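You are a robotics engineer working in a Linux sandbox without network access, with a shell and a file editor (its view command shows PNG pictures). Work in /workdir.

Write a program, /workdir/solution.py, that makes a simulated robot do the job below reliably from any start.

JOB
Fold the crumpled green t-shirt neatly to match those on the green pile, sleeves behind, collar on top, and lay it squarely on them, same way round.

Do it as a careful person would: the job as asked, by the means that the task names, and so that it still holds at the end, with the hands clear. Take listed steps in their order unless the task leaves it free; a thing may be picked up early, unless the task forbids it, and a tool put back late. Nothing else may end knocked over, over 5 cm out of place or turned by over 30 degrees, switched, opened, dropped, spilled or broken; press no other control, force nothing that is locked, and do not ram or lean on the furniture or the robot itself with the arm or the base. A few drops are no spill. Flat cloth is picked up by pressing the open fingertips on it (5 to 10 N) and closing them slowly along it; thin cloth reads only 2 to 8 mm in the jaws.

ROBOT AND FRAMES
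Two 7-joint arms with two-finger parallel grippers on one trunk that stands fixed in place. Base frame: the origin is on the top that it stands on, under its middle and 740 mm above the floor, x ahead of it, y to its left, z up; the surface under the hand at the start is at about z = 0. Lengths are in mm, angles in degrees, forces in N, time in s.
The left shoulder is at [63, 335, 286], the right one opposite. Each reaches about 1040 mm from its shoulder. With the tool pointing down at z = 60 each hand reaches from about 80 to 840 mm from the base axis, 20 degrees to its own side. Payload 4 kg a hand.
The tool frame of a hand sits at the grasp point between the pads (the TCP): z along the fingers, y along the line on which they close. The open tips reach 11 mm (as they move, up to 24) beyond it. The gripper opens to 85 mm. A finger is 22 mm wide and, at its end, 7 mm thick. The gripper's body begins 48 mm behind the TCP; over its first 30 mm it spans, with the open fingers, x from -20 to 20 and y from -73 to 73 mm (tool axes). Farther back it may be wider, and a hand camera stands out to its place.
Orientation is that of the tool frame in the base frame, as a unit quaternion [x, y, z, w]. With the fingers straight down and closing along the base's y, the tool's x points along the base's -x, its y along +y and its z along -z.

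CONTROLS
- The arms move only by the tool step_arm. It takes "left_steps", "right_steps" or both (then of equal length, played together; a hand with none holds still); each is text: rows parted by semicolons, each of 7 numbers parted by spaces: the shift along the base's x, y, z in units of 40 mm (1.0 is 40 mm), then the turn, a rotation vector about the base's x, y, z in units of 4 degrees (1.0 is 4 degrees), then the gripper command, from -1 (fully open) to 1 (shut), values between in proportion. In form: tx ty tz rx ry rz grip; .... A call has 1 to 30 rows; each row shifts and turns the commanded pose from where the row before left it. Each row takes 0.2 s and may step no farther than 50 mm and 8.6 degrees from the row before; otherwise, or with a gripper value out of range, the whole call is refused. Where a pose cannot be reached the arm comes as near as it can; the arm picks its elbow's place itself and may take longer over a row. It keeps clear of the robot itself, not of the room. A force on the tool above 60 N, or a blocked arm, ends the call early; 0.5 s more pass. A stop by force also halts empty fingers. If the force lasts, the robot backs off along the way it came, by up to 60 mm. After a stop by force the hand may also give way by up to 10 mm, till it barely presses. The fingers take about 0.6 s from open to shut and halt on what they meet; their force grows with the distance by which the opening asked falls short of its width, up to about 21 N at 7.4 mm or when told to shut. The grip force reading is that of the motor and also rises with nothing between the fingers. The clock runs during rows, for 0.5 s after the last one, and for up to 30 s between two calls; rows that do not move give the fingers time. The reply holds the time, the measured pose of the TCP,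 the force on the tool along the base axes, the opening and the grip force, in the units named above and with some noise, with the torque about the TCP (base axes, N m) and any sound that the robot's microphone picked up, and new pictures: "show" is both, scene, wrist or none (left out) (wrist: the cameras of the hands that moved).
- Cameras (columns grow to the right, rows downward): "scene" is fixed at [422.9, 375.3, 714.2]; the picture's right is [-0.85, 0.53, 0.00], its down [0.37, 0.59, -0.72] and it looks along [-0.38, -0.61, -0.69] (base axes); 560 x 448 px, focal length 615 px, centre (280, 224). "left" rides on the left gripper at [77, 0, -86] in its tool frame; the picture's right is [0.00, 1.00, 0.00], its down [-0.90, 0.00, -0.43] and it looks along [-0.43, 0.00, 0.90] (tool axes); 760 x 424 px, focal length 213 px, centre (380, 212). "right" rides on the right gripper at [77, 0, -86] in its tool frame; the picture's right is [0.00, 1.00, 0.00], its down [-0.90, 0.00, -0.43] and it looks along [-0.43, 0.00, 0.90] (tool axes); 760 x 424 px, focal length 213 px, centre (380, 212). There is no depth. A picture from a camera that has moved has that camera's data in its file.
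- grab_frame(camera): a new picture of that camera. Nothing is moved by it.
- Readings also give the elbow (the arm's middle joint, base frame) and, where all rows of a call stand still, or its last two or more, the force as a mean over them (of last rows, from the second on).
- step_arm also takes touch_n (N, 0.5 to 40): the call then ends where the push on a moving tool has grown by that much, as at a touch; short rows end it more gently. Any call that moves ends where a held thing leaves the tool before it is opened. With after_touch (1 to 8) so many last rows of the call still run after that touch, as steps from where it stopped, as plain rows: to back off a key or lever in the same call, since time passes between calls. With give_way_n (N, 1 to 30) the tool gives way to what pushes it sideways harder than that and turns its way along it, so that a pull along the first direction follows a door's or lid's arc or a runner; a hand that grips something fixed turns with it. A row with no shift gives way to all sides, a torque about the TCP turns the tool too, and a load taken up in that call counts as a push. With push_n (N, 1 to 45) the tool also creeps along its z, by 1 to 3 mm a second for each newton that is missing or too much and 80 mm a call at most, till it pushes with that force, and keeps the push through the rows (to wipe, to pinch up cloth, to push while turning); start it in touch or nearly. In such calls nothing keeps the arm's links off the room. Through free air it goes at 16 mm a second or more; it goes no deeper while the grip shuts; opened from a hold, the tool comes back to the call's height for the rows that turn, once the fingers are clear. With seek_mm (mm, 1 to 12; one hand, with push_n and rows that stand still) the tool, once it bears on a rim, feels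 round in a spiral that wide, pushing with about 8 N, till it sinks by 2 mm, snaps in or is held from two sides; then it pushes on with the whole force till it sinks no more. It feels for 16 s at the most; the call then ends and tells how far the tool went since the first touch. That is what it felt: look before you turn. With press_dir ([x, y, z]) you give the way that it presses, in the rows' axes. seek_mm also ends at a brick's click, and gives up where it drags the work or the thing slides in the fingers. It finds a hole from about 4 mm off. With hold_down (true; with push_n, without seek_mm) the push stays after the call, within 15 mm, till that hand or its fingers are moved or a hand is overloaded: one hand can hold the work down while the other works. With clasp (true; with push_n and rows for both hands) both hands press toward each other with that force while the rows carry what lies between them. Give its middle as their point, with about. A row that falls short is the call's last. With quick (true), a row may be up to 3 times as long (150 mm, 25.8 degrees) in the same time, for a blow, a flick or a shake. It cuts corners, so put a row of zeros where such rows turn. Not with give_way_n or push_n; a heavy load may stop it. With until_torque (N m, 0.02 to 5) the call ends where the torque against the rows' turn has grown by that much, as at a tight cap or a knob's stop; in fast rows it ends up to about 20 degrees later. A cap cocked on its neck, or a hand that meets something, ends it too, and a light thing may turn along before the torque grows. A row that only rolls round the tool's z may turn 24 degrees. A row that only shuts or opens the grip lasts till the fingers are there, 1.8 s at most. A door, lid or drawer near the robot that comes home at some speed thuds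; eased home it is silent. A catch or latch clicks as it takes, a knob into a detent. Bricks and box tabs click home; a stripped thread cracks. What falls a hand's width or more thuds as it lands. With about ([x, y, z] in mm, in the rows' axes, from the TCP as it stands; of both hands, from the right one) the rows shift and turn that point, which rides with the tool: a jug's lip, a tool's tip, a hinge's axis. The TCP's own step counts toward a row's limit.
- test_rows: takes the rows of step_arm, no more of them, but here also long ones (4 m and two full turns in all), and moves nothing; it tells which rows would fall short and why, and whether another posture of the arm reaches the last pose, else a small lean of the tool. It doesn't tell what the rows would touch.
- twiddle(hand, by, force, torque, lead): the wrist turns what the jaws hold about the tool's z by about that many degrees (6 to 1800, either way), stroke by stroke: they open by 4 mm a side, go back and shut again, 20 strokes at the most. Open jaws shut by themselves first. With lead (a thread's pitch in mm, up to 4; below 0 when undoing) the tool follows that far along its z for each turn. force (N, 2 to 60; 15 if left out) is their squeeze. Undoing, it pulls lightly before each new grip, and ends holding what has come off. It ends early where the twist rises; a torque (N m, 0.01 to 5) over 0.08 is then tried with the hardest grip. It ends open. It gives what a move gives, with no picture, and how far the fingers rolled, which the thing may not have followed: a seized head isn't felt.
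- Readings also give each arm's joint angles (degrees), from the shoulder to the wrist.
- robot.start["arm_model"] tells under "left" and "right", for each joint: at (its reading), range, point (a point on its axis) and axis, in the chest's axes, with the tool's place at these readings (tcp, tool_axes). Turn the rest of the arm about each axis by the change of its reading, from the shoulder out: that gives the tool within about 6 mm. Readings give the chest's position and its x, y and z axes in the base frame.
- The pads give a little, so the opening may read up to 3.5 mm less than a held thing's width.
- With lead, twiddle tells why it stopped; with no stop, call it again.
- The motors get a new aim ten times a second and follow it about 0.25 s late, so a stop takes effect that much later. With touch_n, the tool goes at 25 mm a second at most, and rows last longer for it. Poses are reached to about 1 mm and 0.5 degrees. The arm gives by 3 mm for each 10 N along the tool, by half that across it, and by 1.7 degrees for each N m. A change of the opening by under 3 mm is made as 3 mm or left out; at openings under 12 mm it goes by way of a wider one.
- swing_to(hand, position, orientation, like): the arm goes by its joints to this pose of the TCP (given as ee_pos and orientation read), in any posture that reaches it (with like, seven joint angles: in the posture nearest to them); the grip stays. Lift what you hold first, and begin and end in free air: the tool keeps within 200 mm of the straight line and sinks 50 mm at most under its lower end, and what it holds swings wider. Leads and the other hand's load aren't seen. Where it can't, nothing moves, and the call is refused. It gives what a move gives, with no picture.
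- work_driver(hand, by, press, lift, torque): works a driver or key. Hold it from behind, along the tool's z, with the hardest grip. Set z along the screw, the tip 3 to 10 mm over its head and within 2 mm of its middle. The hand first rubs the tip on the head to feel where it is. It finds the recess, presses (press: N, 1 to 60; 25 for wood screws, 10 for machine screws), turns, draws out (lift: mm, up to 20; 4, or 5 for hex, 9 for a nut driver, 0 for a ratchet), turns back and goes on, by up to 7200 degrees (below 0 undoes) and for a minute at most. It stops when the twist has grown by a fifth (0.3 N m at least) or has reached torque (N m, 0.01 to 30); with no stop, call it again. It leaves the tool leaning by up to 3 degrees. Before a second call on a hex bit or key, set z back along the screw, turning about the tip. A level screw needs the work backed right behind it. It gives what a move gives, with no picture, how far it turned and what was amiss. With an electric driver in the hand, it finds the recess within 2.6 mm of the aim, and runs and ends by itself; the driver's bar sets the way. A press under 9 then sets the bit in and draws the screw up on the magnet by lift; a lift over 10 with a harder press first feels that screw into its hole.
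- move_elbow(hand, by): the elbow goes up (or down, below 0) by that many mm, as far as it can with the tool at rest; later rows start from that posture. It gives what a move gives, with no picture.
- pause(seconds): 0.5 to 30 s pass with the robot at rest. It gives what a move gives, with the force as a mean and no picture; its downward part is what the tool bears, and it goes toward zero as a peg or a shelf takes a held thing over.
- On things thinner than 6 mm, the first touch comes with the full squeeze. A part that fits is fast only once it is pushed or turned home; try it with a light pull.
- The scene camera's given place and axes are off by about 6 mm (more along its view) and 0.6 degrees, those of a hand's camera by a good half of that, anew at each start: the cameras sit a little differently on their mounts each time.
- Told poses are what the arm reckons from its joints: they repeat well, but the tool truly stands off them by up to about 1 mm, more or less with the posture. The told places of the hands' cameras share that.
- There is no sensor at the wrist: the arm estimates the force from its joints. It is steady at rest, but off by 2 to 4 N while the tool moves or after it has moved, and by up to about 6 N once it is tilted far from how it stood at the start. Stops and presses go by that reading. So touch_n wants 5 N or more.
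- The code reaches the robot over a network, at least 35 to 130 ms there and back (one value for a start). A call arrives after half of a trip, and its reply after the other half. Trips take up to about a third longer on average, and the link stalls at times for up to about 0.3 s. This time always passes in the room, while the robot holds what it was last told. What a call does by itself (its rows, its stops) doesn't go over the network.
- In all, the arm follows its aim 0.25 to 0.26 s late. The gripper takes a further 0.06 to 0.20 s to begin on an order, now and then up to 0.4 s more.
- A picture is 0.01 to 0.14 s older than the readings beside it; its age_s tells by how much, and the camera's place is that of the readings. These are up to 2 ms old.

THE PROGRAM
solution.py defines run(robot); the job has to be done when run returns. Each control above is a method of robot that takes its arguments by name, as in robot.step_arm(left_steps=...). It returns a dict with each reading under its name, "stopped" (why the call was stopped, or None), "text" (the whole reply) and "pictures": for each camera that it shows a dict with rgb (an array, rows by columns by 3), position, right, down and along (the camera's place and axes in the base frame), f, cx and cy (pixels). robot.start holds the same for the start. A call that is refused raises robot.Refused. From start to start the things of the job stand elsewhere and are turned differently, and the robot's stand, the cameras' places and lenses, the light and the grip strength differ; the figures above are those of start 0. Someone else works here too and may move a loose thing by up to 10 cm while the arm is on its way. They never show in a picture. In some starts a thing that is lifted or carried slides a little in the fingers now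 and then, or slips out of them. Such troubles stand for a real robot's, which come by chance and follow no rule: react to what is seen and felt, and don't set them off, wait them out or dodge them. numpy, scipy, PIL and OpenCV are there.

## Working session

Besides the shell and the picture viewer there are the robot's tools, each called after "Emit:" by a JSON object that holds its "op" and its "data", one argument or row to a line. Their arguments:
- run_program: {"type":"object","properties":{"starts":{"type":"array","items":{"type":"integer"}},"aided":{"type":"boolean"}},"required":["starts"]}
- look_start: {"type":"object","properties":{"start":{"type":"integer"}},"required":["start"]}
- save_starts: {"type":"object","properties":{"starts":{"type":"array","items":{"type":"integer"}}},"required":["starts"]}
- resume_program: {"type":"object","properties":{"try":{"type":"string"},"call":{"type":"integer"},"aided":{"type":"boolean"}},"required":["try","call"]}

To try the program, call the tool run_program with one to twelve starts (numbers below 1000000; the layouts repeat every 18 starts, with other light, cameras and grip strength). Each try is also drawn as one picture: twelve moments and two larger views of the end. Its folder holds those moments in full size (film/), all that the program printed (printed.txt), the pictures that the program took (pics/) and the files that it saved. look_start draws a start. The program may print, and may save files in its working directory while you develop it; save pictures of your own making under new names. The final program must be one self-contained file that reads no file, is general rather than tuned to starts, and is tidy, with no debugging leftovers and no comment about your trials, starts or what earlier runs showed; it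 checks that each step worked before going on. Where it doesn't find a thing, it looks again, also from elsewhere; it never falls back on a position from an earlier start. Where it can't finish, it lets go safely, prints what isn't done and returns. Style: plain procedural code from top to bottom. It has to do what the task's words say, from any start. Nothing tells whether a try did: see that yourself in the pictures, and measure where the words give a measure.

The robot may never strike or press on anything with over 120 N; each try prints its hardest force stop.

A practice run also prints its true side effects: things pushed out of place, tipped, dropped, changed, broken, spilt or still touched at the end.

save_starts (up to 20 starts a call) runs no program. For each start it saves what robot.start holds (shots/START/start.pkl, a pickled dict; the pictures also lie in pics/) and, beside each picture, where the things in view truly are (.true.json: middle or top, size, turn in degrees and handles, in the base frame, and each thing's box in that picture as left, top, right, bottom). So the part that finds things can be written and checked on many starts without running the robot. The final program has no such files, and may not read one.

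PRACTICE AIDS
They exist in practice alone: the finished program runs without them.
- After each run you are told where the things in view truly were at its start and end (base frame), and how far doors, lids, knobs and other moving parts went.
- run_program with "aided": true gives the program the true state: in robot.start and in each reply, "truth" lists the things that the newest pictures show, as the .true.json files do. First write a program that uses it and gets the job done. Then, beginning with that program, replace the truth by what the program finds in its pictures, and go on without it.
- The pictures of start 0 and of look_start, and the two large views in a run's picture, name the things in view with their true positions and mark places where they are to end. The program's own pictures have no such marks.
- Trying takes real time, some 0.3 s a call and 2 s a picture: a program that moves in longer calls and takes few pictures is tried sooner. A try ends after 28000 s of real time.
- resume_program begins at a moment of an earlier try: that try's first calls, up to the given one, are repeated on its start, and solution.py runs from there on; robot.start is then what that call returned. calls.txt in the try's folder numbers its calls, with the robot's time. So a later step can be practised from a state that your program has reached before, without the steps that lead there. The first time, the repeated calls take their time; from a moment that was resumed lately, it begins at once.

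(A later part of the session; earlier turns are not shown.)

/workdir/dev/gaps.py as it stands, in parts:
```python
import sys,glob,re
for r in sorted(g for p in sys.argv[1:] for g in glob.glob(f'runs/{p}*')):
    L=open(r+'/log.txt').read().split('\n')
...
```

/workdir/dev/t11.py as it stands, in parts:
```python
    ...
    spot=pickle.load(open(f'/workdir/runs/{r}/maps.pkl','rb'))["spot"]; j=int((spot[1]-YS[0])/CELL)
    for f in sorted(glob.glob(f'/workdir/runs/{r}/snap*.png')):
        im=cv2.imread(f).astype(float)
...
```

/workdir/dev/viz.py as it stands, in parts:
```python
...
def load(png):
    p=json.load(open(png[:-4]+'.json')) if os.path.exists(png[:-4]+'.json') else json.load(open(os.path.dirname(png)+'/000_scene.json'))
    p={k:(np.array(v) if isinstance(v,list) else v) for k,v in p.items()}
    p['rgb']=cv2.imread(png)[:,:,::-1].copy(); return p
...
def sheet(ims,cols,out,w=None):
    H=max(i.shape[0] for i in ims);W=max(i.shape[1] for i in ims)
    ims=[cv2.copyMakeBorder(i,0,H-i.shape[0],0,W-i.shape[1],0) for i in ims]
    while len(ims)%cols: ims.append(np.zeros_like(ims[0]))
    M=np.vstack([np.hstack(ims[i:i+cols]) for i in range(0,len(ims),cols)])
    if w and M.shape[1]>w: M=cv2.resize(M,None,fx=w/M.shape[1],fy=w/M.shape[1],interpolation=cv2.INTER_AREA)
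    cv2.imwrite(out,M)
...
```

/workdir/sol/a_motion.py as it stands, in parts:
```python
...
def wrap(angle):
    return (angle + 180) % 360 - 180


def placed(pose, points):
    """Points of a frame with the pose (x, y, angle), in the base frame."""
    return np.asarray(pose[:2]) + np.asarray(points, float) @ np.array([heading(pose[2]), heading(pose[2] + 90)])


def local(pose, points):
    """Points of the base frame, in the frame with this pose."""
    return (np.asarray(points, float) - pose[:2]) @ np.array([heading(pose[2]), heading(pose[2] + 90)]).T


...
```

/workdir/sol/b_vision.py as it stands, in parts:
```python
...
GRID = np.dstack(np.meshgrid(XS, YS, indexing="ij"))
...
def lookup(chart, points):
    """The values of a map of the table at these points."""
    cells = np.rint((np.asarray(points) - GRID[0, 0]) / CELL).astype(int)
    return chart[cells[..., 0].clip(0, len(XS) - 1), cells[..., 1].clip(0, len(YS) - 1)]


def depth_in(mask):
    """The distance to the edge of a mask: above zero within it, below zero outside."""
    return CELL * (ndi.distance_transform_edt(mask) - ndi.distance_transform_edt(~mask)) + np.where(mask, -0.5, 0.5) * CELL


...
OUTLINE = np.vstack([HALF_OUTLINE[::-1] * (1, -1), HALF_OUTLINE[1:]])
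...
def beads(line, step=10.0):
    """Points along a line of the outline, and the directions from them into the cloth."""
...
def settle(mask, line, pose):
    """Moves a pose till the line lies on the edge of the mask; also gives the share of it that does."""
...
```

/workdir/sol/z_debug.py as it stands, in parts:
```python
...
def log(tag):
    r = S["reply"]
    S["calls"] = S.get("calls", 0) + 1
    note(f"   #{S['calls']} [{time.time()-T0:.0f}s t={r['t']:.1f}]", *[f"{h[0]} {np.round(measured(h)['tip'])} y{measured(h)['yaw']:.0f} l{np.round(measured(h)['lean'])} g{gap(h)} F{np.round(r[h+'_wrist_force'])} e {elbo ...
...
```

View /workdir/v/a.png

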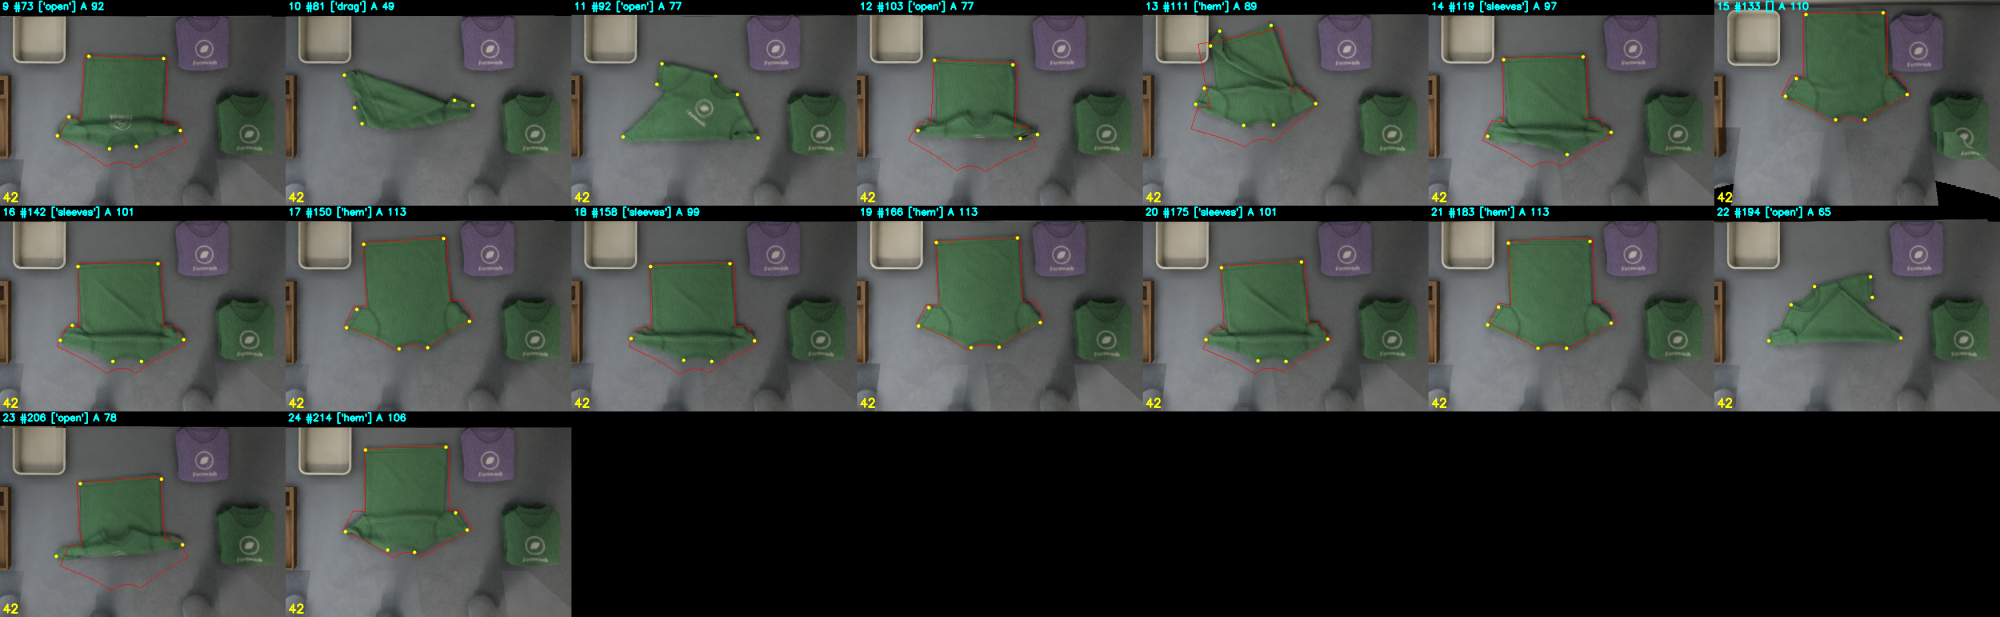

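```bash
cd /workdir; awk '/#119 /,/#134 /' runs/064_start42/log.txt | cut -c1-230; grep -h "SPREAD \['hem" runs/064_*/log.txt | sed 's/\[[-0-9. ]*\]//g' | cut -c1-100; grep -h -A25 -i "someone\|moved" runs/064_start42/printed.txt | head; ls runs/064_start42
```

```text
   #119 [1680s t=404.3] l [449.  93. 398.] y180 l[ 0. -0.] g85.0 F[ 0.  0. -0.] e 4 j 31 20 0 60 0 99 -31 | r [ 450. -209.  398.] y180 l[ 0. -0.] g85.3 F[-1. -0. -2.] e 27 j 4 14 -19 70 5 97 -22 |
   truth [[555, 96, 2], [561, -189, 9], [286, -275, 5], [273, 146, 11]] neck [234.0, -81.0, 3.0] open 0.83 top 28.0
SPREAD ['sleeves'] [174.6 -54.6   1.1] skirt 1.0 [174.6 -54.6   1.1] yoke 0.62 [311.4  50.5 307.9] area 96528 [2.9, 3.6]
   flat? 0.8127639447278624 [-77.5  12.5] 204.61708667630205 [175.7 -60.8   1.6] [252. -60.   0.]
pull_hem {'left': array([557.1,  70.2]), 'right': array([ 561.3, -160.1])} True
   chosen 4 -16 17 [(91, array([-2.5, -0.1])), (91, array([-2.5, -0.1]))]
   #120 [1687s t=409.4] l [554.  73.  98.] y91 l[-3. -0.] g28.1 F[-1. -0.  0.] e 50 j 18 46 -17 74 12 64 54 | r [ 559. -158.   99.] y91 l[-3. -0.] g28.4 F[-0. -3.  1.] e -2 j 20 41 2 81 -2 60 -106 |
   #121 [1688s t=410.5] l [553.  72.  30.] y91 l[-3. -0.] g28.1 F[-0.  0. -2.] e 52 j 18 51 -16 78 13 55 53 | r [ 558. -159.   31.] y91 l[-3. -0.] g28.4 F[-1. -1. -1.] e 2 j 19 47 1 85 -2 51 -106 |
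   #122 [1695s t=412.4] l [554.  72.   1.] y91 l[-3. -0.] g28.4 F[-1. -0.  6.] e 52 j 19 54 -15 78 14 52 52 | r [ 559. -159.    1.] y91 l[-3. -0.] g28.8 F[-2. -1.  5.] e 1 j 19 50 1 85 -2 48 -106 |
   #123 [1712s t=414.9] l [542.  73.  14.] y91 l[-3. -0.] g2.2 F[ 1. -0. -1.] e 53 j 19 52 -15 81 13 52 51 | r [ 547. -159.   15.] y91 l[-3. -0.] g1.4 F[ 0. -2. -0.] e 1 j 20 47 1 88 -2 47 -106 |
   #124 [1751s t=421.7] l [405.  70. 194.] y90 l[-0. -0.] g2.2 F[-1. -1.  0.] e 46 j 22 23 -21 96 9 62 44 | r [ 409. -168.  195.] y90 l[-0. -0.] g1.4 F[-1. -1. -1.] e 2 j 25 16 1 105 0 59 -114 |
   #125 [1769s t=424.8] l [621.  67.   6.] y90 l[0. 0.] g2.2 F[ 1. -1. -0.] e 48 j 18 59 -15 65 16 58 56 | r [ 622. -182.    7.] y90 l[0. 0.] g1.4 F[-1.  0. -0.] e -4 j 16 53 3 76 -3 51 -102 |
   #126 [1808s t=432.7] l [639.  67.  90.] y90 l[ 0. -0.] g29.9 F[ 0. -0. -1.] e 44 j 18 55 -16 56 14 70 58 | r [ 640. -182.   92.] y90 l[-0.  0.] g30.2 F[-1. -1.  1.] e -2 j 15 49 2 68 -2 64 -103 |
TROUBLE the shirt could not be spread
   #127 [1816s t=434.5] l [639.  66. 178.] y90 l[ 0. -0.] g29.9 F[ 1.  1. -2.] e 39 j 18 51 -17 47 13 82 59 | r [ 640. -183.  179.] y90 l[ 0. -0.] g30.2 F[-1. -1. -0.] e -3 j 16 44 3 60 -2 76 -103 |
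   #128 [1822s t=437.5] l [450.  94. 396.] y180 l[ 0. -0.] g85.3 F[ 1. -0. -2.] e 5 j 30 20 -1 61 0 99 -31 | r [ 450. -209.  398.] y180 l[-0. -0.] g85.3 F[ 1. -0. -1.] e 24 j 5 14 -16 70 4 97 -21 |
   truth [[713, 39, 3], [716, -233, 3], [416, -306, 5], [414, 104, 11]] neck [345.0, -123.0, 2.0] open 0.94 top 21.0
   #129 [1825s t=439.8] l [360.  93. 398.] y180 l[ 0. -0.] g85.3 F[-0. -1. -1.] e 6 j 35 9 -4 75 1 95 -39 | r [ 360. -209.  398.] y180 l[ 0. -0.] g85.3 F[ 1. -0.  0.] e 5 j 5 2 -17 84 1 95 -23 |
   truth [[713, 39, 3], [716, -233, 3], [416, -306, 5], [414, 104, 11]] neck [345.0, -123.0, 2.0] open 0.94 top 21.0
   #130 [1828s t=441.8] l [540.  93. 397.] y180 l[ 1. -1.] g85.3 F[-0. -1. -1.] e 4 j 26 32 0 41 0 105 -26 | r [ 541. -209.  398.] y180 l[-0.  0.] g85.3 F[-2. -4. -0.] e 30 j 6 28 -16 50 8 104 -19 |
   truth [[713, 39, 3], [716, -233, 3], [416, -306, 5], [414, 104, 11]] neck [345.0, -123.0, 2.0] open 0.94 top 21.0
   #131 [1831s t=444.0] l [450.  93. 398.] y180 l[ 0. -0.] g85.3 F[ 0.  1. -0.] e 6 j 30 20 -1 60 0 99 -31 | r [ 451. -208.  398.] y180 l[ 0. -0.] g85.3 F[-1. -1.  0.] e 26 j 5 14 -18 69 4 97 -21 |
   truth [[713, 39, 3], [716, -233, 3], [416, -306, 5], [414, 104, 11]] neck [345.0, -123.0, 2.0] open 0.94 top 21.0
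   #132 [1834s t=445.5] l [359.  93. 397.] y180 l[ 0. -0.] g85.3 F[1. 1. 1.] e 7 j 35 9 -4 75 1 95 -39 | r [ 361. -208.  398.] y180 l[ 0. -0.] g85.3 F[ 0. -1. -0.] e 6 j 4 2 -18 84 1 94 -23 |
   truth [[713, 39, 3], [716, -233, 3], [416, -306, 5], [414, 104, 11]] neck [345.0, -123.0, 2.0] open 0.94 top 21.0
   #133 [1837s t=448.3] l [539.  94. 398.] y180 l[ 2. -1.] g85.3 F[ 2.  1. -1.] e 4 j 26 32 0 42 0 104 -26 | r [ 541. -209.  400.] y180 l[ 0. -0.] g85.3 F[-1. -2.  0.] e 29 j 7 28 -15 50 7 103 -19 |
   truth [[713, 39, 3], [716, -233, 3], [416, -306, 5], [414, 104, 11]] neck [345.0, -123.0, 2.0] open 0.94 top 21.0
SPREAD [] [ 330.  -101.7    0.4] skirt 1.0 [ 330.  -101.7    0.4] yoke 0.84 [ 333.5 -118.1    2.2] area 110048 []
   flat? 0.9249234084099249 [ 78.  -39.4] 211.17292611116366 [ 330.3 -110.6    0.9] [252. -60.   0.]
   up False {'left': (array([423.3, 110.5]), -76.92321602743863), 'right': (array([ 428.8, -316.7]), 85.36592432653069)}
   chosen 4 -36 45 [(13, array([ 0.6, -2.4])), (175, array([0.2, 2.5]))]
   #134 [1845s t=456.1] l [428. 107.  97.] y13 l[ 1. -2.] g31.3 F[ 1. -0.  1.] e 99 j 6 34 -35 106 24 46 114 | r [ 432. -308.   99.] y175 l[0. 3.] g31.7 F[ 1. -3. -0.] e 35 j -10 24 -14 116 5 40 -11 |
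SPREAD ['hem']  skirt 0.96  yoke 0.84  area 109376 [2.8, 2.8]
SPREAD ['hem']  skirt 1.0  yoke 0.85  area 111792 [2.8, 2.8]
SPREAD ['hem']  skirt 0.98  yoke 0.84  area 112100 [3.2, 2.8]
SPREAD ['hem']  skirt 1.0  yoke 0.93  area 113016 [2.8, 2.0]
SPREAD ['hem']  skirt 0.7  yoke 0.79  area 89316 [2.2, 2.2]
SPREAD ['hem']  skirt 0.98  yoke 0.82  area 113360 [1.4, 2.2]
SPREAD ['hem']  skirt 1.0  yoke 0.81  area 113396 [1.4, 2.2]
SPREAD ['hem']  skirt 1.0  yoke 0.85  area 113032 [2.2, 2.5]
SPREAD ['hem']  skirt 1.0  yoke 0.79  area 106180 [1.4, 2.2]
SPREAD ['hem']  skirt 1.0  yoke 1.0  area 111044 [2.6, 2.6]
SPREAD ['hem']  skirt 0.98  yoke 0.54  area 87756 [2.9, 2.9]
SPREAD ['hem']  skirt 1.0  yoke 0.59  area 101988 [1.5, 2.0]
SPREAD ['hem']  skirt 1.0  yoke 0.99  area 117280 [1.5, 2.0]
SPREAD ['hem']  skirt 1.0  yoke 0.97  area 114036 [2.3, 1.7]
SPREAD ['hem']  skirt 0.98  yoke 0.82  area 114420 [2.6, 2.0]
SPREAD ['hem']  skirt 0.98  yoke 0.9  area 117192 [2.3, 1.7]
SPREAD ['hem']  skirt 0.98  yoke 0.99  area 116884 [2.6, 2.0]
SPREAD ['hem']  skirt 1.0  yoke 0.57  area 103676 [1.6, 1.6]
SPREAD ['hem']  skirt 1.0  yoke 1.0  area 113944 [2.0, 1.6]
SPREAD ['hem']  skirt 1.0  yoke 1.0  area 115984 [2.0, 1.6]
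SPREAD ['hem']  skirt 1.0  yoke 0.84  area 113564 [2.5, 3.1]
SPREAD ['hem']  skirt 0.98  yoke 1.0  area 118036 [2.5, 2.5]
SPREAD ['hem']  skirt 1.0  yoke 1.0  area 114244 [2.3, 2.3]
SPREAD ['hem']  skirt 1.0  yoke 1.0  area 115112 [2.3, 2.3]
SPREAD ['hem']  skirt 1.0  yoke 1.0  area 116080 [2.0, 2.9]
SPREAD ['hem']  skirt 1.0  yoke 0.76  area 112432 [2.3, 1.6]
SPREAD ['hem']  skirt 1.0  yoke 1.0  area 119192 [1.6, 2.0]
SPREAD ['hem']  skirt 1.0  yoke 1.0  area 120428 [1.6, 2.3]
SPREAD ['hem']  skirt 1.0  yoke 0.99  area 120192 [2.0, 2.3]
SPREAD ['hem']  skirt 1.0  yoke 0.62  area 106888 [2.0, 2.0]
SPREAD ['hem']  skirt 1.0  yoke 0.82  area 111412 [1.7, 1.7]
SPREAD ['hem']  skirt 0.98  yoke 0.97  area 111928 [1.7, 1.7]
SPREAD ['hem']  skirt 1.0  yoke 0.93  area 112548 [2.9, 2.3]
SPREAD ['hem']  skirt 1.0  yoke 0.99  area 115924 [2.3, 2.3]
calls.txt
film
film.png
log.txt
maps.pkl
mask02.pkl
mask03.pkl
mask04.pkl
mask05.pkl
mask06.pkl
mask07.pkl
mask08.pkl
mask09.pkl
mask10.pkl
mask11.pkl
mask12.pkl
mask13.pkl
mask14.pkl
mask15.pkl
mask16.pkl
mask17.pkl
mask18.pkl
mask19.pkl
mask20.pkl
mask21.pkl
mask22.pkl
mask23.pkl
mask24.pkl
mask25.pkl
pics
printed.txt
snap01.png
snap02.png
snap03.png
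snap04.png
snap05.png
snap06.png
snap07.png
snap08.png
snap09.png
snap10.png
snap11.png
snap12.png
snap13.png
snap14.png
snap15.png
snap16.png
snap17.png
snap18.png
snap19.png
snap20.png
snap21.png
snap22.png
snap23.png
snap24.png
solution.py
```

```bash
cd /workdir; for s in 46 47; do grep -B7 -E "flat\? 0.94286|flat\? 0.95436" runs/064_start$s/log.txt | cut -c1-200; done; sed -n 120,130p runs/064_start42/calls.txt | cut -c1-300; cat runs/064_start42/printed.txt
```

```text
   #78 [1102s t=254.6] l [465. 192.  16.] y82 l[-3.  0.] g2.3 F[ 1. -0.  0.] e 47 j 9 40 -13 106 13 37 68 | r [439. -31.  16.] y83 l[-2.  1.] g1.7 F[ 0.  0. -0.] e -54 j 48 44 18 97 -21 43 -116 |
   #79 [1145s t=261.4] l [346. 202. 208.] y87 l[-0. -0.] g2.3 F[-0. -1.  1.] e 18 j 6 7 -19 115 2 59 66 | r [338. -38. 208.] y87 l[0. 0.] g1.7 F[ 1. -0.  0.] e -38 j 65 18 25 101 -8 62 -131 |
   #80 [1169s t=264.9] l [570. 208.   9.] y90 l[-0. -0.] g2.3 F[ 1. -2.  0.] e 42 j 6 48 -12 89 12 44 67 | r [572. -41.   8.] y90 l[0. 0.] g1.7 F[ 0.  2. -1.] e -52 j 39 54 19 75 -19 53 -106 |
   #81 [1209s t=272.1] l [588. 208.  93.] y90 l[-0. -0.] g29.7 F[ 1. -1.  0.] e 43 j 5 43 -14 82 11 57 69 | r [589. -42.  93.] y90 l[0. 0.] g29.7 F[ 0. -1. -2.] e -49 j 38 50 20 67 -17 66 -107 |
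   #82 [1220s t=275.3] l [398. 234. 401.] y180 l[ 0. -0.] g85.1 F[ 2. -0.  0.] e 3 j 15 5 0 80 0 95 -16 | r [400. -68. 401.] y180 l[-0.  1.] g85.1 F[-0. -0. -0.] e 2 j 38 16 1 66 -1 98 -36 |
   truth [[633, 202, 2], [634, -85, 3], [347, -177, 4], [332, 258, 11]] neck [264.0, 39.0, 2.0] open 0.95 top 19.0
SPREAD ['hem'] [247.   40.9   0.7] skirt 1.0 [245.5  62.   -0.3] yoke 0.97 [247.   40.9   0.7] area 114036 [2.3, 1.7]
   flat? 0.9428600086930355 [ 41.5 -23.6] 202.42311441523626 [244.5  46.2   1.6] [204.  84.   0.]
   #56 [828s t=177.6] l [536. 156.  17.] y91 l[-2.  0.] g2.0 F[ 0. -0. -1.] e 57 j 10 47 -16 90 16 47 57 | r [538. -72.  15.] y91 l[-3.  0.] g1.6 F[-1.  1. -0.] e -43 j 36 50 15 82 -17 52 -104 |
   #57 [877s t=184.3] l [413. 157. 180.] y91 l[ 0. -0.] g2.0 F[ 2. -1.  1.] e 41 j 10 19 -21 105 8 57 55 | r [414. -79. 179.] y90 l[-0. -0.] g1.6 F[ 0.  1. -0.] e -35 j 49 23 19 98 -9 60 -116 |
   #58 [901s t=187.4] l [612. 160.   9.] y90 l[ 0. -0.] g2.0 F[ 0. -2.  2.] e 51 j 9 54 -15 76 15 52 62 | r [612. -88.   8.] y90 l[-0.  0.] g1.6 F[1. 2. 0.] e -45 j 32 56 17 70 -17 56 -102 |
   #59 [924s t=191.3] l [629. 160.  95.] y90 l[ 0. -0.] g29.5 F[ 1. -2.  1.] e 49 j 8 49 -16 68 14 64 64 | r [629. -88.  93.] y90 l[-0.  0.] g29.5 F[1. 0. 2.] e -42 j 31 52 18 62 -16 69 -103 |
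   #60 [937s t=194.3] l [439. 186. 401.] y180 l[-0.  0.] g85.1 F[ 1. -2.  0.] e 4 j 20 13 -1 70 0 97 -21 | r [ 440. -115.  401.] y180 l[ 0. -0.] g84.8 F[ 0.  1. -0.] e 4 j 29 18 0 64 0 99 -30 |
   truth [[668, 142, 14], [670, -134, 6], [388, -209, 7], [373, 221, 11]] neck [297.0, 5.0, 2.0] open 0.96 top 18.0
SPREAD ['hem'] [283.5   6.9   0.1] skirt 1.0 [283.3  14.5  -0.9] yoke 1.0 [283.5   6.9   0.1] area 113944 [2.0, 1.6]
   flat? 0.9543698128423104 [ 39.2 -27.4] 215.07286373997457 [283.4   7.2  -0.4] [244.  36.   0.]
120 332.9 s test_rows
121 339.1 s step_arm
122 346.4 s step_arm
123 350.6 s step_arm
124 352.8 s test_rows
125 355.7 s step_arm
126 356.7 s step_arm
127 358.6 s step_arm
128 361.6 s step_arm
129 368.2 s step_arm
130 371.0 s step_arm
Starting over: the shirt could not be spread
DEV: cut off
```

```bash
cd /workdir; cat > dev/hems.py <<'E'
import sys,re; sys.path.insert(0,'dev')
from viz import *
ims=[]
for r in sorted(g for p in sys.argv[1:] for g in glob.glob(f'runs/{p}*')):
    L=open(r+'/log.txt').read().split('\n')
    fs=sorted(glob.glob(r+'/snap*.png')); n=0
    for i,l in enumerate(L):
        if l.startswith(('pile ','SPREAD','CHECK','INSPECT')):
            n+=1
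            if l.startswith("SPREAD ['hem") and L[i+1].startswith('   flat?'):
                y=float(re.search(r'yoke ([\d.]+)',l).group(1)); o=float(L[i+1].split()[1])
                if y<0.96 and o>0.9:
                    im=cv2.imread(fs[n-1])[40:300,70:350]
                    im=cv2.resize(im,None,fx=1.7,fy=1.7,interpolation=cv2.INTER_CUBIC)
                    cv2.putText(im,f"{r.split('start')[1]} #{n} y{y} o{o:.3f}",(4,20),0,.7,(0,255,255),2); ims.append(im)
sheet(ims,4,'v/a.png',1900)
E
python3 dev/hems.py 064
```

```text
(no output)
```

View /workdir/v/a.png

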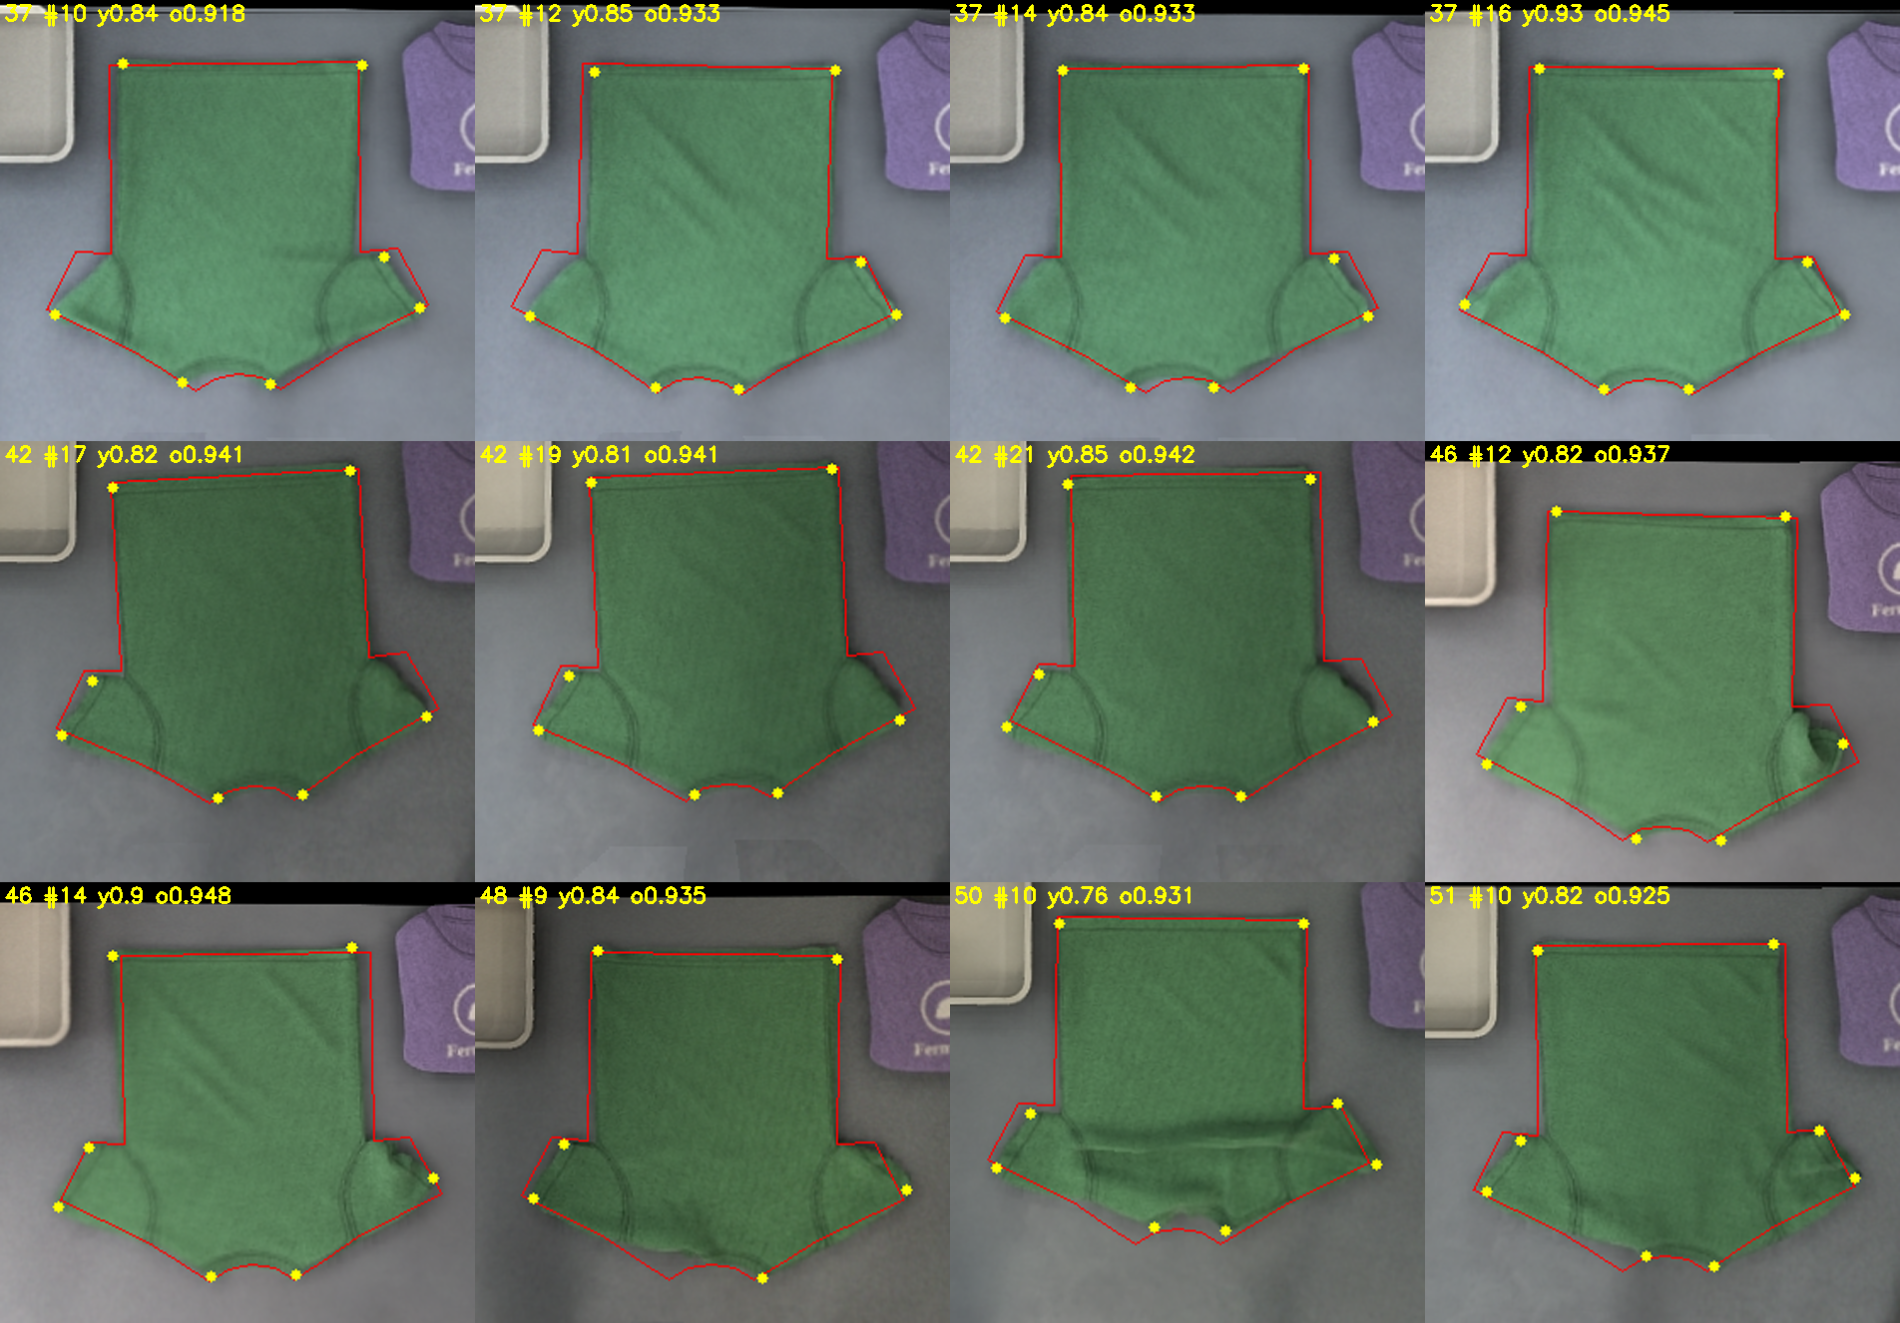

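```bash
cd /workdir; cat dev/fake.py | head -30; cat > dev/t12.py <<'E'
import sys,re,pickle,glob; sys.path.insert(0,'dev')
src=''.join(open('sol/'+f).read() for f in ('a_motion.py','b_vision.py','c_task.py','d_fold.py'))
exec(src)
def note(*a): pass
np.set_printoptions(precision=1,suppress=True)
for r in sorted(g for p in sys.argv[1:] for g in glob.glob(f'runs/{p}*')):
    L=open(r+'/log.txt').read().split('\n'); n=0
    for i,l in enumerate(L):
        if l.startswith(('pile ','SPREAD','CHECK','INSPECT')):
            n+=1
            if l.startswith("SPREAD") and L[i+1].startswith('   flat?'):
                y=float(re.search(r'yoke ([\d.]+)',l).group(1)); o=float(L[i+1].split()[1])
                if o<0.87: continue
                try: m=np.unpackbits(pickle.load(open(f'{r}/mask{n:02d}.pkl','rb')))[:GRID[...,0].size].reshape(GRID.shape[:2])>0
                except FileNotFoundError: continue
                whole=np.array(re.findall(r'\[([^\]]*)\]',L[i+1])[1].split(),float)
                p,f=settle(m,OUTLINE[3:-3],whole)
                pts,_=beads(OUTLINE[4:-4],5); d=lookup(depth_in(m),placed(p,pts))
                fl=local(whole,GRID[m])
                ln=[np.ptp(fl[abs(fl[:,1]-v)<20][:,0]) for v in (-50,50)]
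                print(r[5:],n,l[7:16],'y',y,'o %.3f'%o,'sh %.2f'%f,'dev',np.array([d.min(),d.max()]),'len',np.array(ln),'turn %.1f'%wrap(p[2]-whole[2]), 'ACC' if 'chosen' in L[i+2] and not L[i+2].startswith('   up') else '')
E
python3 dev/t12.py 060 063 064
```

```text
"""offline stand-in: follows rows with the solution's own arm model"""
import sys,time,pickle; sys.path.insert(0,'/workdir')
import solution as M
from solution import *
np.set_printoptions(precision=0,suppress=True,linewidth=200)
M.note=lambda *a: print(*a)
M.log=lambda tag: None
M.snap=lambda *a,**k: None
START=pickle.load(open('/workdir/shots/0/start.pkl','rb'))
class Fake:
    class Refused(Exception): pass
    start=START
    def __init__(s): s.j={h:np.array(START[h+"_joint angles"]) for h in HANDS}; s.g={h:85. for h in HANDS}; s.rows=0; s.wall=999
    def reply(s,text=""):
        r={"stopped":None,"text":text,"pictures":START["pictures"]}
        for h in HANDS:
            p,a,t,R=linkage(h,s.j[h]); r[h+"_ee_pos"]=t; r[h+"_orientation"]=Rot.from_matrix(R).as_quat(); r[h+"_joint angles"]=list(s.j[h]); r[h+"_finger_gap"]=max(s.g[h],2.5); r[h+"_elbow"]=p[3]
        return r
    def sim(s,kw,commit):
        short=False
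        for h in HANDS:
            if h+"_steps" in kw:
                rows=np.array([[float(x) for x in r.split()] for r in kw[h+"_steps"].split(";")])
                t0=linkage(h,s.j[h])[2]
                arms=postures(h,rows); j=S["predicted"][h]
                miss=np.linalg.norm(linkage(h,j)[2]-t0-40*rows[:,:3].sum(0))
                if miss>6: short=True
                if commit:
                    s.j[h]=j; s.g[h]=42.5*(1-rows[-1,6]); s.wall=min(s.wall,min(off_walls(a) for a in arms))
        if commit: s.rows+=len(rows)
063_start23 11 ['hem'] [ y 1.0 o 0.942 sh 1.00 dev [-9.  1.] len [382.4 383.4] turn -0.2 ACC
063_start36 11 ['hem'] [ y 0.82 o 0.901 sh 0.92 dev [-4.7  1.8] len [372.6 372.7] turn 0.8 
063_start36 13 ['hem'] [ y 0.93 o 0.937 sh 0.98 dev [-5.  3.] len [376.7 374.8] turn -0.1 ACC
064_start37 10 ['hem'] [ y 0.84 o 0.918 sh 0.94 dev [-3.5  1. ] len [378.2 374.2] turn -0.5 
064_start37 12 ['hem'] [ y 0.85 o 0.933 sh 0.94 dev [-7.2  1. ] len [378.6 376.5] turn -1.2 
064_start37 14 ['hem'] [ y 0.84 o 0.933 sh 0.94 dev [-6.2  1. ] len [378. 378.] turn -0.4 
064_start37 15 ['sleeves y 0.75 o 0.918 sh 0.87 dev [-6.2  3. ] len [361.2 362.8] turn -0.8 
064_start37 16 ['hem'] [ y 0.93 o 0.945 sh 0.98 dev [-5.  1.] len [376.3 378.1] turn -1.5 ACC
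064_start42 15 [] [ 330. y 0.84 o 0.925 sh 0.94 dev [-6.2  1.8] len [376.5 374.5] turn 1.0 
064_start42 17 ['hem'] [ y 0.82 o 0.941 sh 0.92 dev [-4.7  1.8] len [380.4 380. ] turn -1.0 
064_start42 19 ['hem'] [ y 0.81 o 0.941 sh 0.88 dev [-6.2  1. ] len [381.5 378. ] turn -1.3 
064_start42 21 ['hem'] [ y 0.85 o 0.942 sh 0.88 dev [-4.7  1. ] len [378.5 378.7] turn -1.0 ACC
064_start42 24 ['hem'] [ y 0.79 o 0.893 sh 0.81 dev [-7.9 10.7] len [364. 356.] turn -1.7 
064_start44 6 ['hem'] [ y 1.0 o 0.934 sh 0.98 dev [-4.7  1.8] len [376.5 376.5] turn 0.6 ACC
064_start45 14 ['hem'] [ y 0.99 o 0.949 sh 0.98 dev [-9.  3.] len [384.  384.2] turn -1.3 ACC
064_start46 10 ['hem'] [ y 0.97 o 0.943 sh 0.98 dev [-6.2  3.5] len [376.8 377. ] turn -0.4 
064_start46 11 ['sleeves y 0.72 o 0.872 sh 0.77 dev [-5.3  9. ] len [344. 344.] turn -4.4 
064_start46 12 ['hem'] [ y 0.82 o 0.937 sh 0.92 dev [-7.9  4.7] len [382.2 384.2] turn 1.1 
064_start46 14 ['hem'] [ y 0.9 o 0.948 sh 0.98 dev [-5.3  3. ] len [384.2 385.4] turn -0.7 
064_start46 16 ['hem'] [ y 0.99 o 0.952 sh 1.00 dev [-6.2  3. ] len [382.6 384.7] turn -0.5 ACC
064_start47 6 ['hem'] [ y 0.57 o 0.876 sh 0.42 dev [-45.9  25.7] len [319.9 342.2] turn -8.6 
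064_start47 8 ['hem'] [ y 1.0 o 0.954 sh 1.00 dev [-7.5  1. ] len [375.9 382.1] turn 1.1 
064_start47 10 ['hem'] [ y 1.0 o 0.966 sh 1.00 dev [-4.7  1.8] len [382.4 384. ] turn 0.8 ACC
064_start48 9 ['hem'] [ y 0.84 o 0.935 sh 0.79 dev [-29.6   5. ] len [382.1 356.3] turn 1.3 
064_start48 11 ['hem'] [ y 1.0 o 0.961 sh 1.00 dev [-9.   1.8] len [383.3 379.5] turn 1.0 ACC
064_start49 9 ['hem'] [ y 1.0 o 0.958 sh 1.00 dev [-5.3  1. ] len [381.2 378.2] turn -1.0 
064_start49 10 ['sleeves y 0.84 o 0.891 sh 0.83 dev [-6.2  3. ] len [352.6 350. ] turn 0.4 
064_start49 11 ['hem'] [ y 1.0 o 0.958 sh 1.00 dev [-6.2  1. ] len [378.2 378.2] turn -0.1 ACC
064_start50 10 ['hem'] [ y 0.76 o 0.931 sh 0.75 dev [-7.5 13. ] len [368.3 366.5] turn -4.0 
064_start50 11 ['sleeves y 0.65 o 0.881 sh 0.63 dev [-5.  7.] len [348.  348.1] turn -0.9 
064_start50 12 ['hem'] [ y 1.0 o 0.957 sh 1.00 dev [-5.3  1.8] len [384.  388.1] turn 0.0 
064_start50 13 ['sleeves y 0.69 o 0.883 sh 0.79 dev [-5.3  9.2] len [350.2 346.2] turn -5.5 
064_start50 14 ['hem'] [ y 1.0 o 0.963 sh 1.00 dev [-4.7  1. ] len [388.2 388.2] turn -1.1 
064_start50 15 ['sleeves y 0.85 o 0.929 sh 0.83 dev [-7.5  5.3] len [362.2 362.1] turn -2.7 
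064_start50 16 ['hem'] [ y 0.99 o 0.959 sh 1.00 dev [-4.7  1.8] len [388.8 386.8] turn -1.0 ACC
064_start51 10 ['hem'] [ y 0.82 o 0.925 sh 0.85 dev [-25.8   7.2] len [378.5 366.9] turn -0.1 
064_start51 12 ['hem'] [ y 0.97 o 0.932 sh 0.98 dev [-9.  3.] len [378.1 374.2] turn 0.1 ACC
064_start53 11 ['hem'] [ y 0.99 o 0.956 sh 1.00 dev [-7.  3.] len [378.  378.9] turn 0.2 ACC
```

```bash
cd /workdir; awk '/CHECK the last/,/TROUBLE/' runs/064_start37/log.txt | cut -c1-260; cat dev/t10.py
```

```text
CHECK the last fold [216.5  -8.2  -0.5] 0.92 0.924 50:-87/87 110:-89/89 180:-86/86 u 6/208
   #160 [2090s t=534.1] l [440. 333. 300.] y180 l[ 0. -0.] g85.3 F[-2.  1. -2.] e -8 j 8 10 11 93 -2 78 3 | r [ 291. -392.  290.] y180 l[0. 0.] g85.3 F[ 1.  4. -0.] e 23 j 2 -10 15 114 2 76 12 |
   #161 [2091s t=535.1] l [440. 333. 300.] y180 l[0. 0.] g85.3 F[-2.  1. -2.] e -8 j 8 10 11 93 -2 77 2 | r [ 291. -482.  291.] y180 l[-0.  0.] g85.3 F[ 1.  3. -0.] e 20 j -4 -5 27 109 2 75 31 |
   #162 [2093s t=537.9] l [440. 333. 300.] y180 l[0. 0.] g85.3 F[-2.  2. -2.] e -8 j 8 10 11 93 -2 77 2 | r [ 292. -481.  291.] y180 l[-0.  0.] g85.3 F[-0.  3. -2.] e -0 j -42 -3 -8 108 0 75 34 |
print height 52 0.9398490821351012
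pile 52 (array([ 280.6, -435.5, -178.5]), array([195.2, 178.5]))
   #163 [2098s t=541.4] l [441. 332. 300.] y180 l[0. 0.] g85.3 F[-2.  2. -2.] e -8 j 8 10 11 93 -2 77 2 | r [ 280. -437.  102.] y180 l[ 0. -0.] g40.7 F[-1.  3. -1.] e 16 j -35 10 -10 137 4 33 22 |
   #164 [2098s t=542.1] l [441. 332. 300.] y180 l[0. 0.] g85.3 F[-2.  2. -2.] e -8 j 8 10 11 93 -2 77 2 | r [ 280. -437.   70.] y180 l[-0. -0.] g40.7 F[-1.  3. -0.] e 20 j -33 16 -9 140 6 25 19 |
   #165 [2100s t=543.6] l [441. 332. 300.] y180 l[0. 0.] g85.3 F[-2.  2. -2.] e -8 j 8 10 11 93 -2 77 2 | r [ 281. -437.   59.] y180 l[ 0. -0.] g40.7 F[-0.  3. -1.] e 20 j -32 19 -8 140 7 21 18 |
   #166 [2101s t=544.9] l [441. 332. 300.] y180 l[0. 0.] g85.3 F[-2.  2. -2.] e -8 j 8 10 11 93 -2 77 2 | r [ 280. -436.  172.] y180 l[ 0. -0.] g40.7 F[-1.  4. -2.] e 3 j -36 0 -10 129 0 50 26 |
felt 60.11193470085819 52
   #167 [2104s t=547.3] l [407. 137. 399.] y180 l[0. 0.] g85.3 F[ 2.  2. -0.] e 4 j 28 11 -1 72 0 96 -30 | r [ 406. -161.  399.] y180 l[0. 0.] g84.8 F[-0.  3. -2.] e 42 j 0 13 -35 73 7 96 -33 |
   truth [[263, 19, 8], [266, -33, 17], [307, 10, 22], [305, -13, 17]] neck [229.0, 1.0, 2.0] open 0.29 top 39.0
   #168 [2105s t=549.5] l [407. 137. 399.] y180 l[0. 0.] g85.3 F[ 2.  1. -0.] e 5 j 28 11 -1 72 0 96 -30 | r [ 406. -162.  400.] y180 l[-0.  0.] g84.8 F[-2.  2. -0.] e 8 j 22 10 -4 74 1 96 -26 |
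CHECK the folded shirt [219.2  -7.5  -0.3] 0.97 0.931 50:-88/86 110:-88/86 180:-86/84 u 2/205
   test_rows 21 left hand would fall short: row 10, 11 (row 10: the arm would meet the other arm; short by 3.0 mm and 0.0 degrees; no clear posture reaches the last pose from h
   test_rows 21 left hand would fall short: row 10, 11 (row 10: the arm would meet the other arm; short by 3.0 mm and 0.0 degrees; no clear posture reaches the last pose from h
   test_rows 21 left hand would fall short: row 10, 11 (row 10: the arm would meet the other arm; short by 9.0 mm and 1.0 degrees; no clear posture reaches the last pose from h
   test_rows 21 left hand would fall short: row 10, 11 (row 10: the arm would meet the other arm; short by 9.0 mm and 1.0 degrees; no clear posture reaches the last pose from h
   test_rows 21 left hand would fall short: row 10, 11 (row 10: the arm would meet the other arm; short by 18.0 mm and 1.0 degrees; no clear posture reaches the last pose from 
   test_rows 21 left hand would fall short: row 10, 11 (row 10: the arm would meet the other arm; short by 19.0 mm and 1.0 degrees; no clear posture reaches the last pose from 
   test_rows 21 left hand would fall short: row 10, 11 (row 10: the arm would meet the other arm; short by 23.0 mm and 1.0 degrees; no clear posture reaches the last pose from 
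   test_rows 21 left hand would fall short: row 10, 11 (row 10: the arm would meet the other arm; short by 23.0 mm and 1.0 degrees; no clear posture reaches the last pose from 
   no plan 8 32
   test_rows 21 left hand would fall short: row 10, 11 (row 10: the arm would meet the other arm; short by 3.0 mm and 0.0 degrees; no clear posture reaches the last pose from h
   test_rows 21 left hand would fall short: row 10, 11 (row 10: the arm would meet the other arm; short by 3.0 mm and 0.0 degrees; no clear posture reaches the last pose from h
   test_rows 21 left hand would fall short: row 10, 11 (row 10: the arm would meet the other arm; short by 8.0 mm and 1.0 degrees; no clear posture reaches the last pose from h
   test_rows 21 left hand would fall short: row 10, 11 (row 10: the arm would meet the other arm; short by 5.0 mm and 1.0 degrees; no clear posture reaches the last pose from h
   test_rows 21 left hand would fall short: row 10, 11 (row 10: the arm would meet the other arm; short by 9.0 mm and 1.0 degrees; no clear posture reaches the last pose from h
   test_rows 21 left hand would fall short: row 10, 11 (row 10: the arm would meet the other arm; short by 9.0 mm and 1.0 degrees; no clear posture reaches the last pose from h
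   test_rows 21 left hand would fall short: row 10, 11 (row 10: the arm would meet the other arm; short by 19.0 mm and 1.0 degrees; no clear posture reaches the last pose from 
   test_rows 21 left hand would fall short: row 10, 11 (row 10: the arm would meet the other arm; short by 19.0 mm and 1.0 degrees; no clear posture reaches the last pose from 
   test_rows 21 left hand would fall short: row 10, 11 (row 10: the arm would meet the other arm; short by 20.0 mm and 1.0 degrees; no clear posture reaches the last pose from 
   test_rows 21 left hand would fall short: row 10, 11 (row 10: the arm would meet the other arm; short by 23.0 mm and 1.0 degrees; no clear posture reaches the last pose from 
   test_rows 21 left hand would fall short: row 10, 11 (row 10: the arm would meet the other arm; short by 23.0 mm and 1.0 degrees; no clear posture reaches the last pose from 
   test_rows 21 left hand would fall short: row 10, 11 (row 10: the arm would meet the other arm; short by 24.0 mm and 1.0 degrees; no clear posture reaches the last pose from 
   no plan 12 32
   chosen 18 -43 55 [(270, array([ -2.6, -10. ])), (90, array([-2.4, 10. ]))]
   #169 [2150s t=560.0] l [414.  53. 100.] y270 l[ -3. -10.] g30.8 F[ 1.  2. -2.] e -17 j 37 30 8 106 -20 44 -105 | r [417. -71.  99.] y90 l[-3. 10.] g31.2 F[-1.  3. -2.] e -10 j 32 29 6 107 -19 44 -104 |
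   #170 [2154s t=561.8] l [414.  52.  32.] y270 l[ -3. -10.] g30.8 F[-0.  0. -1.] e -13 j 35 37 6 109 -24 34 -100 | r [417. -71.  32.] y90 l[-3. 10.] g31.2 F[0. 3. 0.] e -5 j 30 37 3 110 -22 33 -100 |
   #171 [2161s t=563.6] l [414.  52.   6.] y270 l[ -3. -10.] g31.2 F[-0.  2.  9.] e -9 j 34 40 4 109 -25 30 -98 | r [418. -70.   6.] y90 l[-3. 10.] g31.6 F[-0.  2.  9.] e -0 j 29 40 2 110 -24 29 -98 |
   #172 [2179s t=566.1] l [400.  53.  17.] y270 l[-2. -9.] g6.9 F[-0.  2. -1.] e -11 j 36 38 5 112 -25 30 -100 | r [403. -71.  17.] y90 l[-3. 10.] g6.0 F[-0.  3.  1.] e -1 j 31 38 2 113 -24 29 -98 |
   #173 [2191s t=568.3] l [511.  52.  11.] y270 l[-3. -9.] g7.1 F[-3. -1.  4.] e -21 j 30 47 8 91 -23 43 -98 | r [514. -72.   9.] y90 l[-3. 10.] g6.0 F[-2.  4.  4.] e -12 j 26 46 5 93 -21 42 -97 |
   #174 [2202s t=570.5] l [528.  51.  93.] y270 l[-1. -4.] g30.0 F[-1.  0. -1.] e -38 j 37 42 15 83 -16 57 -107 | r [531. -72.  92.] y90 l[-1.  4.] g30.0 F[-0.  0.  1.] e -26 j 32 41 11 84 -14 55 -107 |
   #175 [2206s t=573.6] l [407. 138. 400.] y180 l[0. 0.] g85.3 F[-0.  0. -1.] e 5 j 28 11 -1 72 1 96 -30 | r [ 407. -162.  401.] y180 l[-0. -0.] g85.3 F[-1.  3.  1.] e 8 j 22 10 -5 73 1 97 -27 |
   truth [[378, 30, 10], [378, -34, 16], [419, 13, 22], [415, -11, 17]] neck [339.0, 7.0, 2.0] open 0.3 top 37.0
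CHECK the folded shirt [334.9  -3.5  -1.4] 0.92 0.931 50:-89/89 110:-90/88 180:-86/86 u -4/206
   test_rows 21 left hand would fall short: row 10, 11 (row 10: the arm would meet the other arm; short by 13.0 mm and 2.0 degrees; no clear posture reaches the last pose from 
   test_rows 21 left hand would fall short: row 10, 11 (row 10: the arm would meet the other arm; short by 13.0 mm and 2.0 degrees; no clear posture reaches the last pose from 
   test_rows 21 left hand would fall short: row 10, 11 (row 10: the arm would meet the other arm; short by 12.0 mm and 2.0 degrees; no clear posture reaches the last pose from 
   test_rows 21 left hand would fall short: row 10, 11 (row 10: the arm would meet the other arm; short by 13.0 mm and 2.0 degrees; no clear posture reaches the last pose from 
   test_rows 21 left hand would fall short: row 10, 11 (row 10: the arm would meet the other arm; short by 13.0 mm and 2.0 degrees; no clear posture reaches the last pose from 
   test_rows 21 left hand would fall short: row 10, 11 (row 10: the arm would meet the other arm; short by 18.0 mm and 3.0 degrees; no clear posture reaches the last pose from 
   test_rows 21 left hand would fall short: row 10, 11 (row 10: the arm would meet the other arm; short by 13.0 mm and 2.0 degrees; no clear posture reaches the last pose from 
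   test_rows 21 left hand would fall short: row 10, 11 (row 10: the arm would meet the other arm; short by 18.0 mm and 3.0 degrees; no clear posture reaches the last pose from 
   test_rows 21 left hand would fall short: row 10, 11 (row 10: the arm would meet the other arm; short by 18.0 mm and 3.0 degrees; no clear posture reaches the last pose from 
   test_rows 21 left hand would fall short: row 10, 11 (row 10: the arm would meet the other arm; short by 19.0 mm and 3.0 degrees; no clear posture reaches the last pose from 
   test_rows 21 left hand would fall short: row 10, 11 (row 10: the arm would meet the other arm; short by 18.0 mm and 3.0 degrees; no clear posture reaches the last pose from 
   test_rows 21 left hand would fall short: row 10, 11 (row 10: the arm would meet the other arm; short by 19.0 mm and 3.0 degrees; no clear posture reaches the last pose from 
   no plan 12 64
   test_rows 21 left hand would fall short: row 10, 11 (row 10: the arm would meet the other arm; short by 13.0 mm and 2.0 degrees; no clear posture reaches the last pose from 
   test_rows 21 left hand would fall short: row 10 (row 10: the arm would meet the other arm; short by 13.0 mm and 2.0 degrees; no clear posture reaches the last pose from here
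   test_rows 21 left hand would fall short: row 10 (row 10: the arm would meet the other arm; short by 13.0 mm and 2.0 degrees; no clear posture reaches the last pose from here
   test_rows 21 left hand would fall short: row 10, 11 (row 10: the arm would meet the other arm; short by 13.0 mm and 2.0 degrees; no clear posture reaches the last pose from 
   test_rows 21 left hand would fall short: row 10, 11 (row 10: the arm would meet the other arm; short by 18.0 mm and 3.0 degrees; no clear posture reaches the last pose from 
   test_rows 21 left hand would fall short: row 10, 11 (row 10: the arm would meet the other arm; short by 19.0 mm and 3.0 degrees; no clear posture reaches the last pose from 
   test_rows 21 left hand would fall short: row 10, 11 (row 10: the arm would meet the other arm; short by 19.0 mm and 3.0 degrees; no clear posture reaches the last pose from 
   test_rows 21 left hand would fall short: row 10, 11 (row 10: the arm would meet the other arm; short by 18.0 mm and 3.0 degrees; no clear posture reaches the last pose from 
   test_rows 21 left hand would fall short: row 10, 11 (row 10: the arm would meet the other arm; short by 31.0 mm and 2.0 degrees; no clear posture reaches the last pose from 
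   test_rows 21 left hand would fall short: row 10, 11 (row 10: the arm would meet the other arm; short by 31.0 mm and 2.0 degrees; no clear posture reaches the last pose from 
   test_rows 21 left hand would fall short: row 10, 11 (row 10: the arm would meet the other arm; short by 32.0 mm and 2.0 degrees; no clear posture reaches the last pose from 
   test_rows 21 left hand would fall short: row 10, 11 (row 10: the arm would meet the other arm; short by 32.0 mm and 2.0 degrees; no clear posture reaches the last pose from 
   no plan 12 64
TROUBLE the hands cannot both reach the pile
from t5 import *
gy,gx=int(sys.argv[1]),int(sys.argv[2])
rb=layout(gy,gx); pose=S["spot"].copy()
pk=lambda d:(drawn(placed(pose+(d,0,0),outline_with([1,-1],88,210))),pose+(d,0,0))
plan=plan_stack(*pk(0)); explain(*plan)
```

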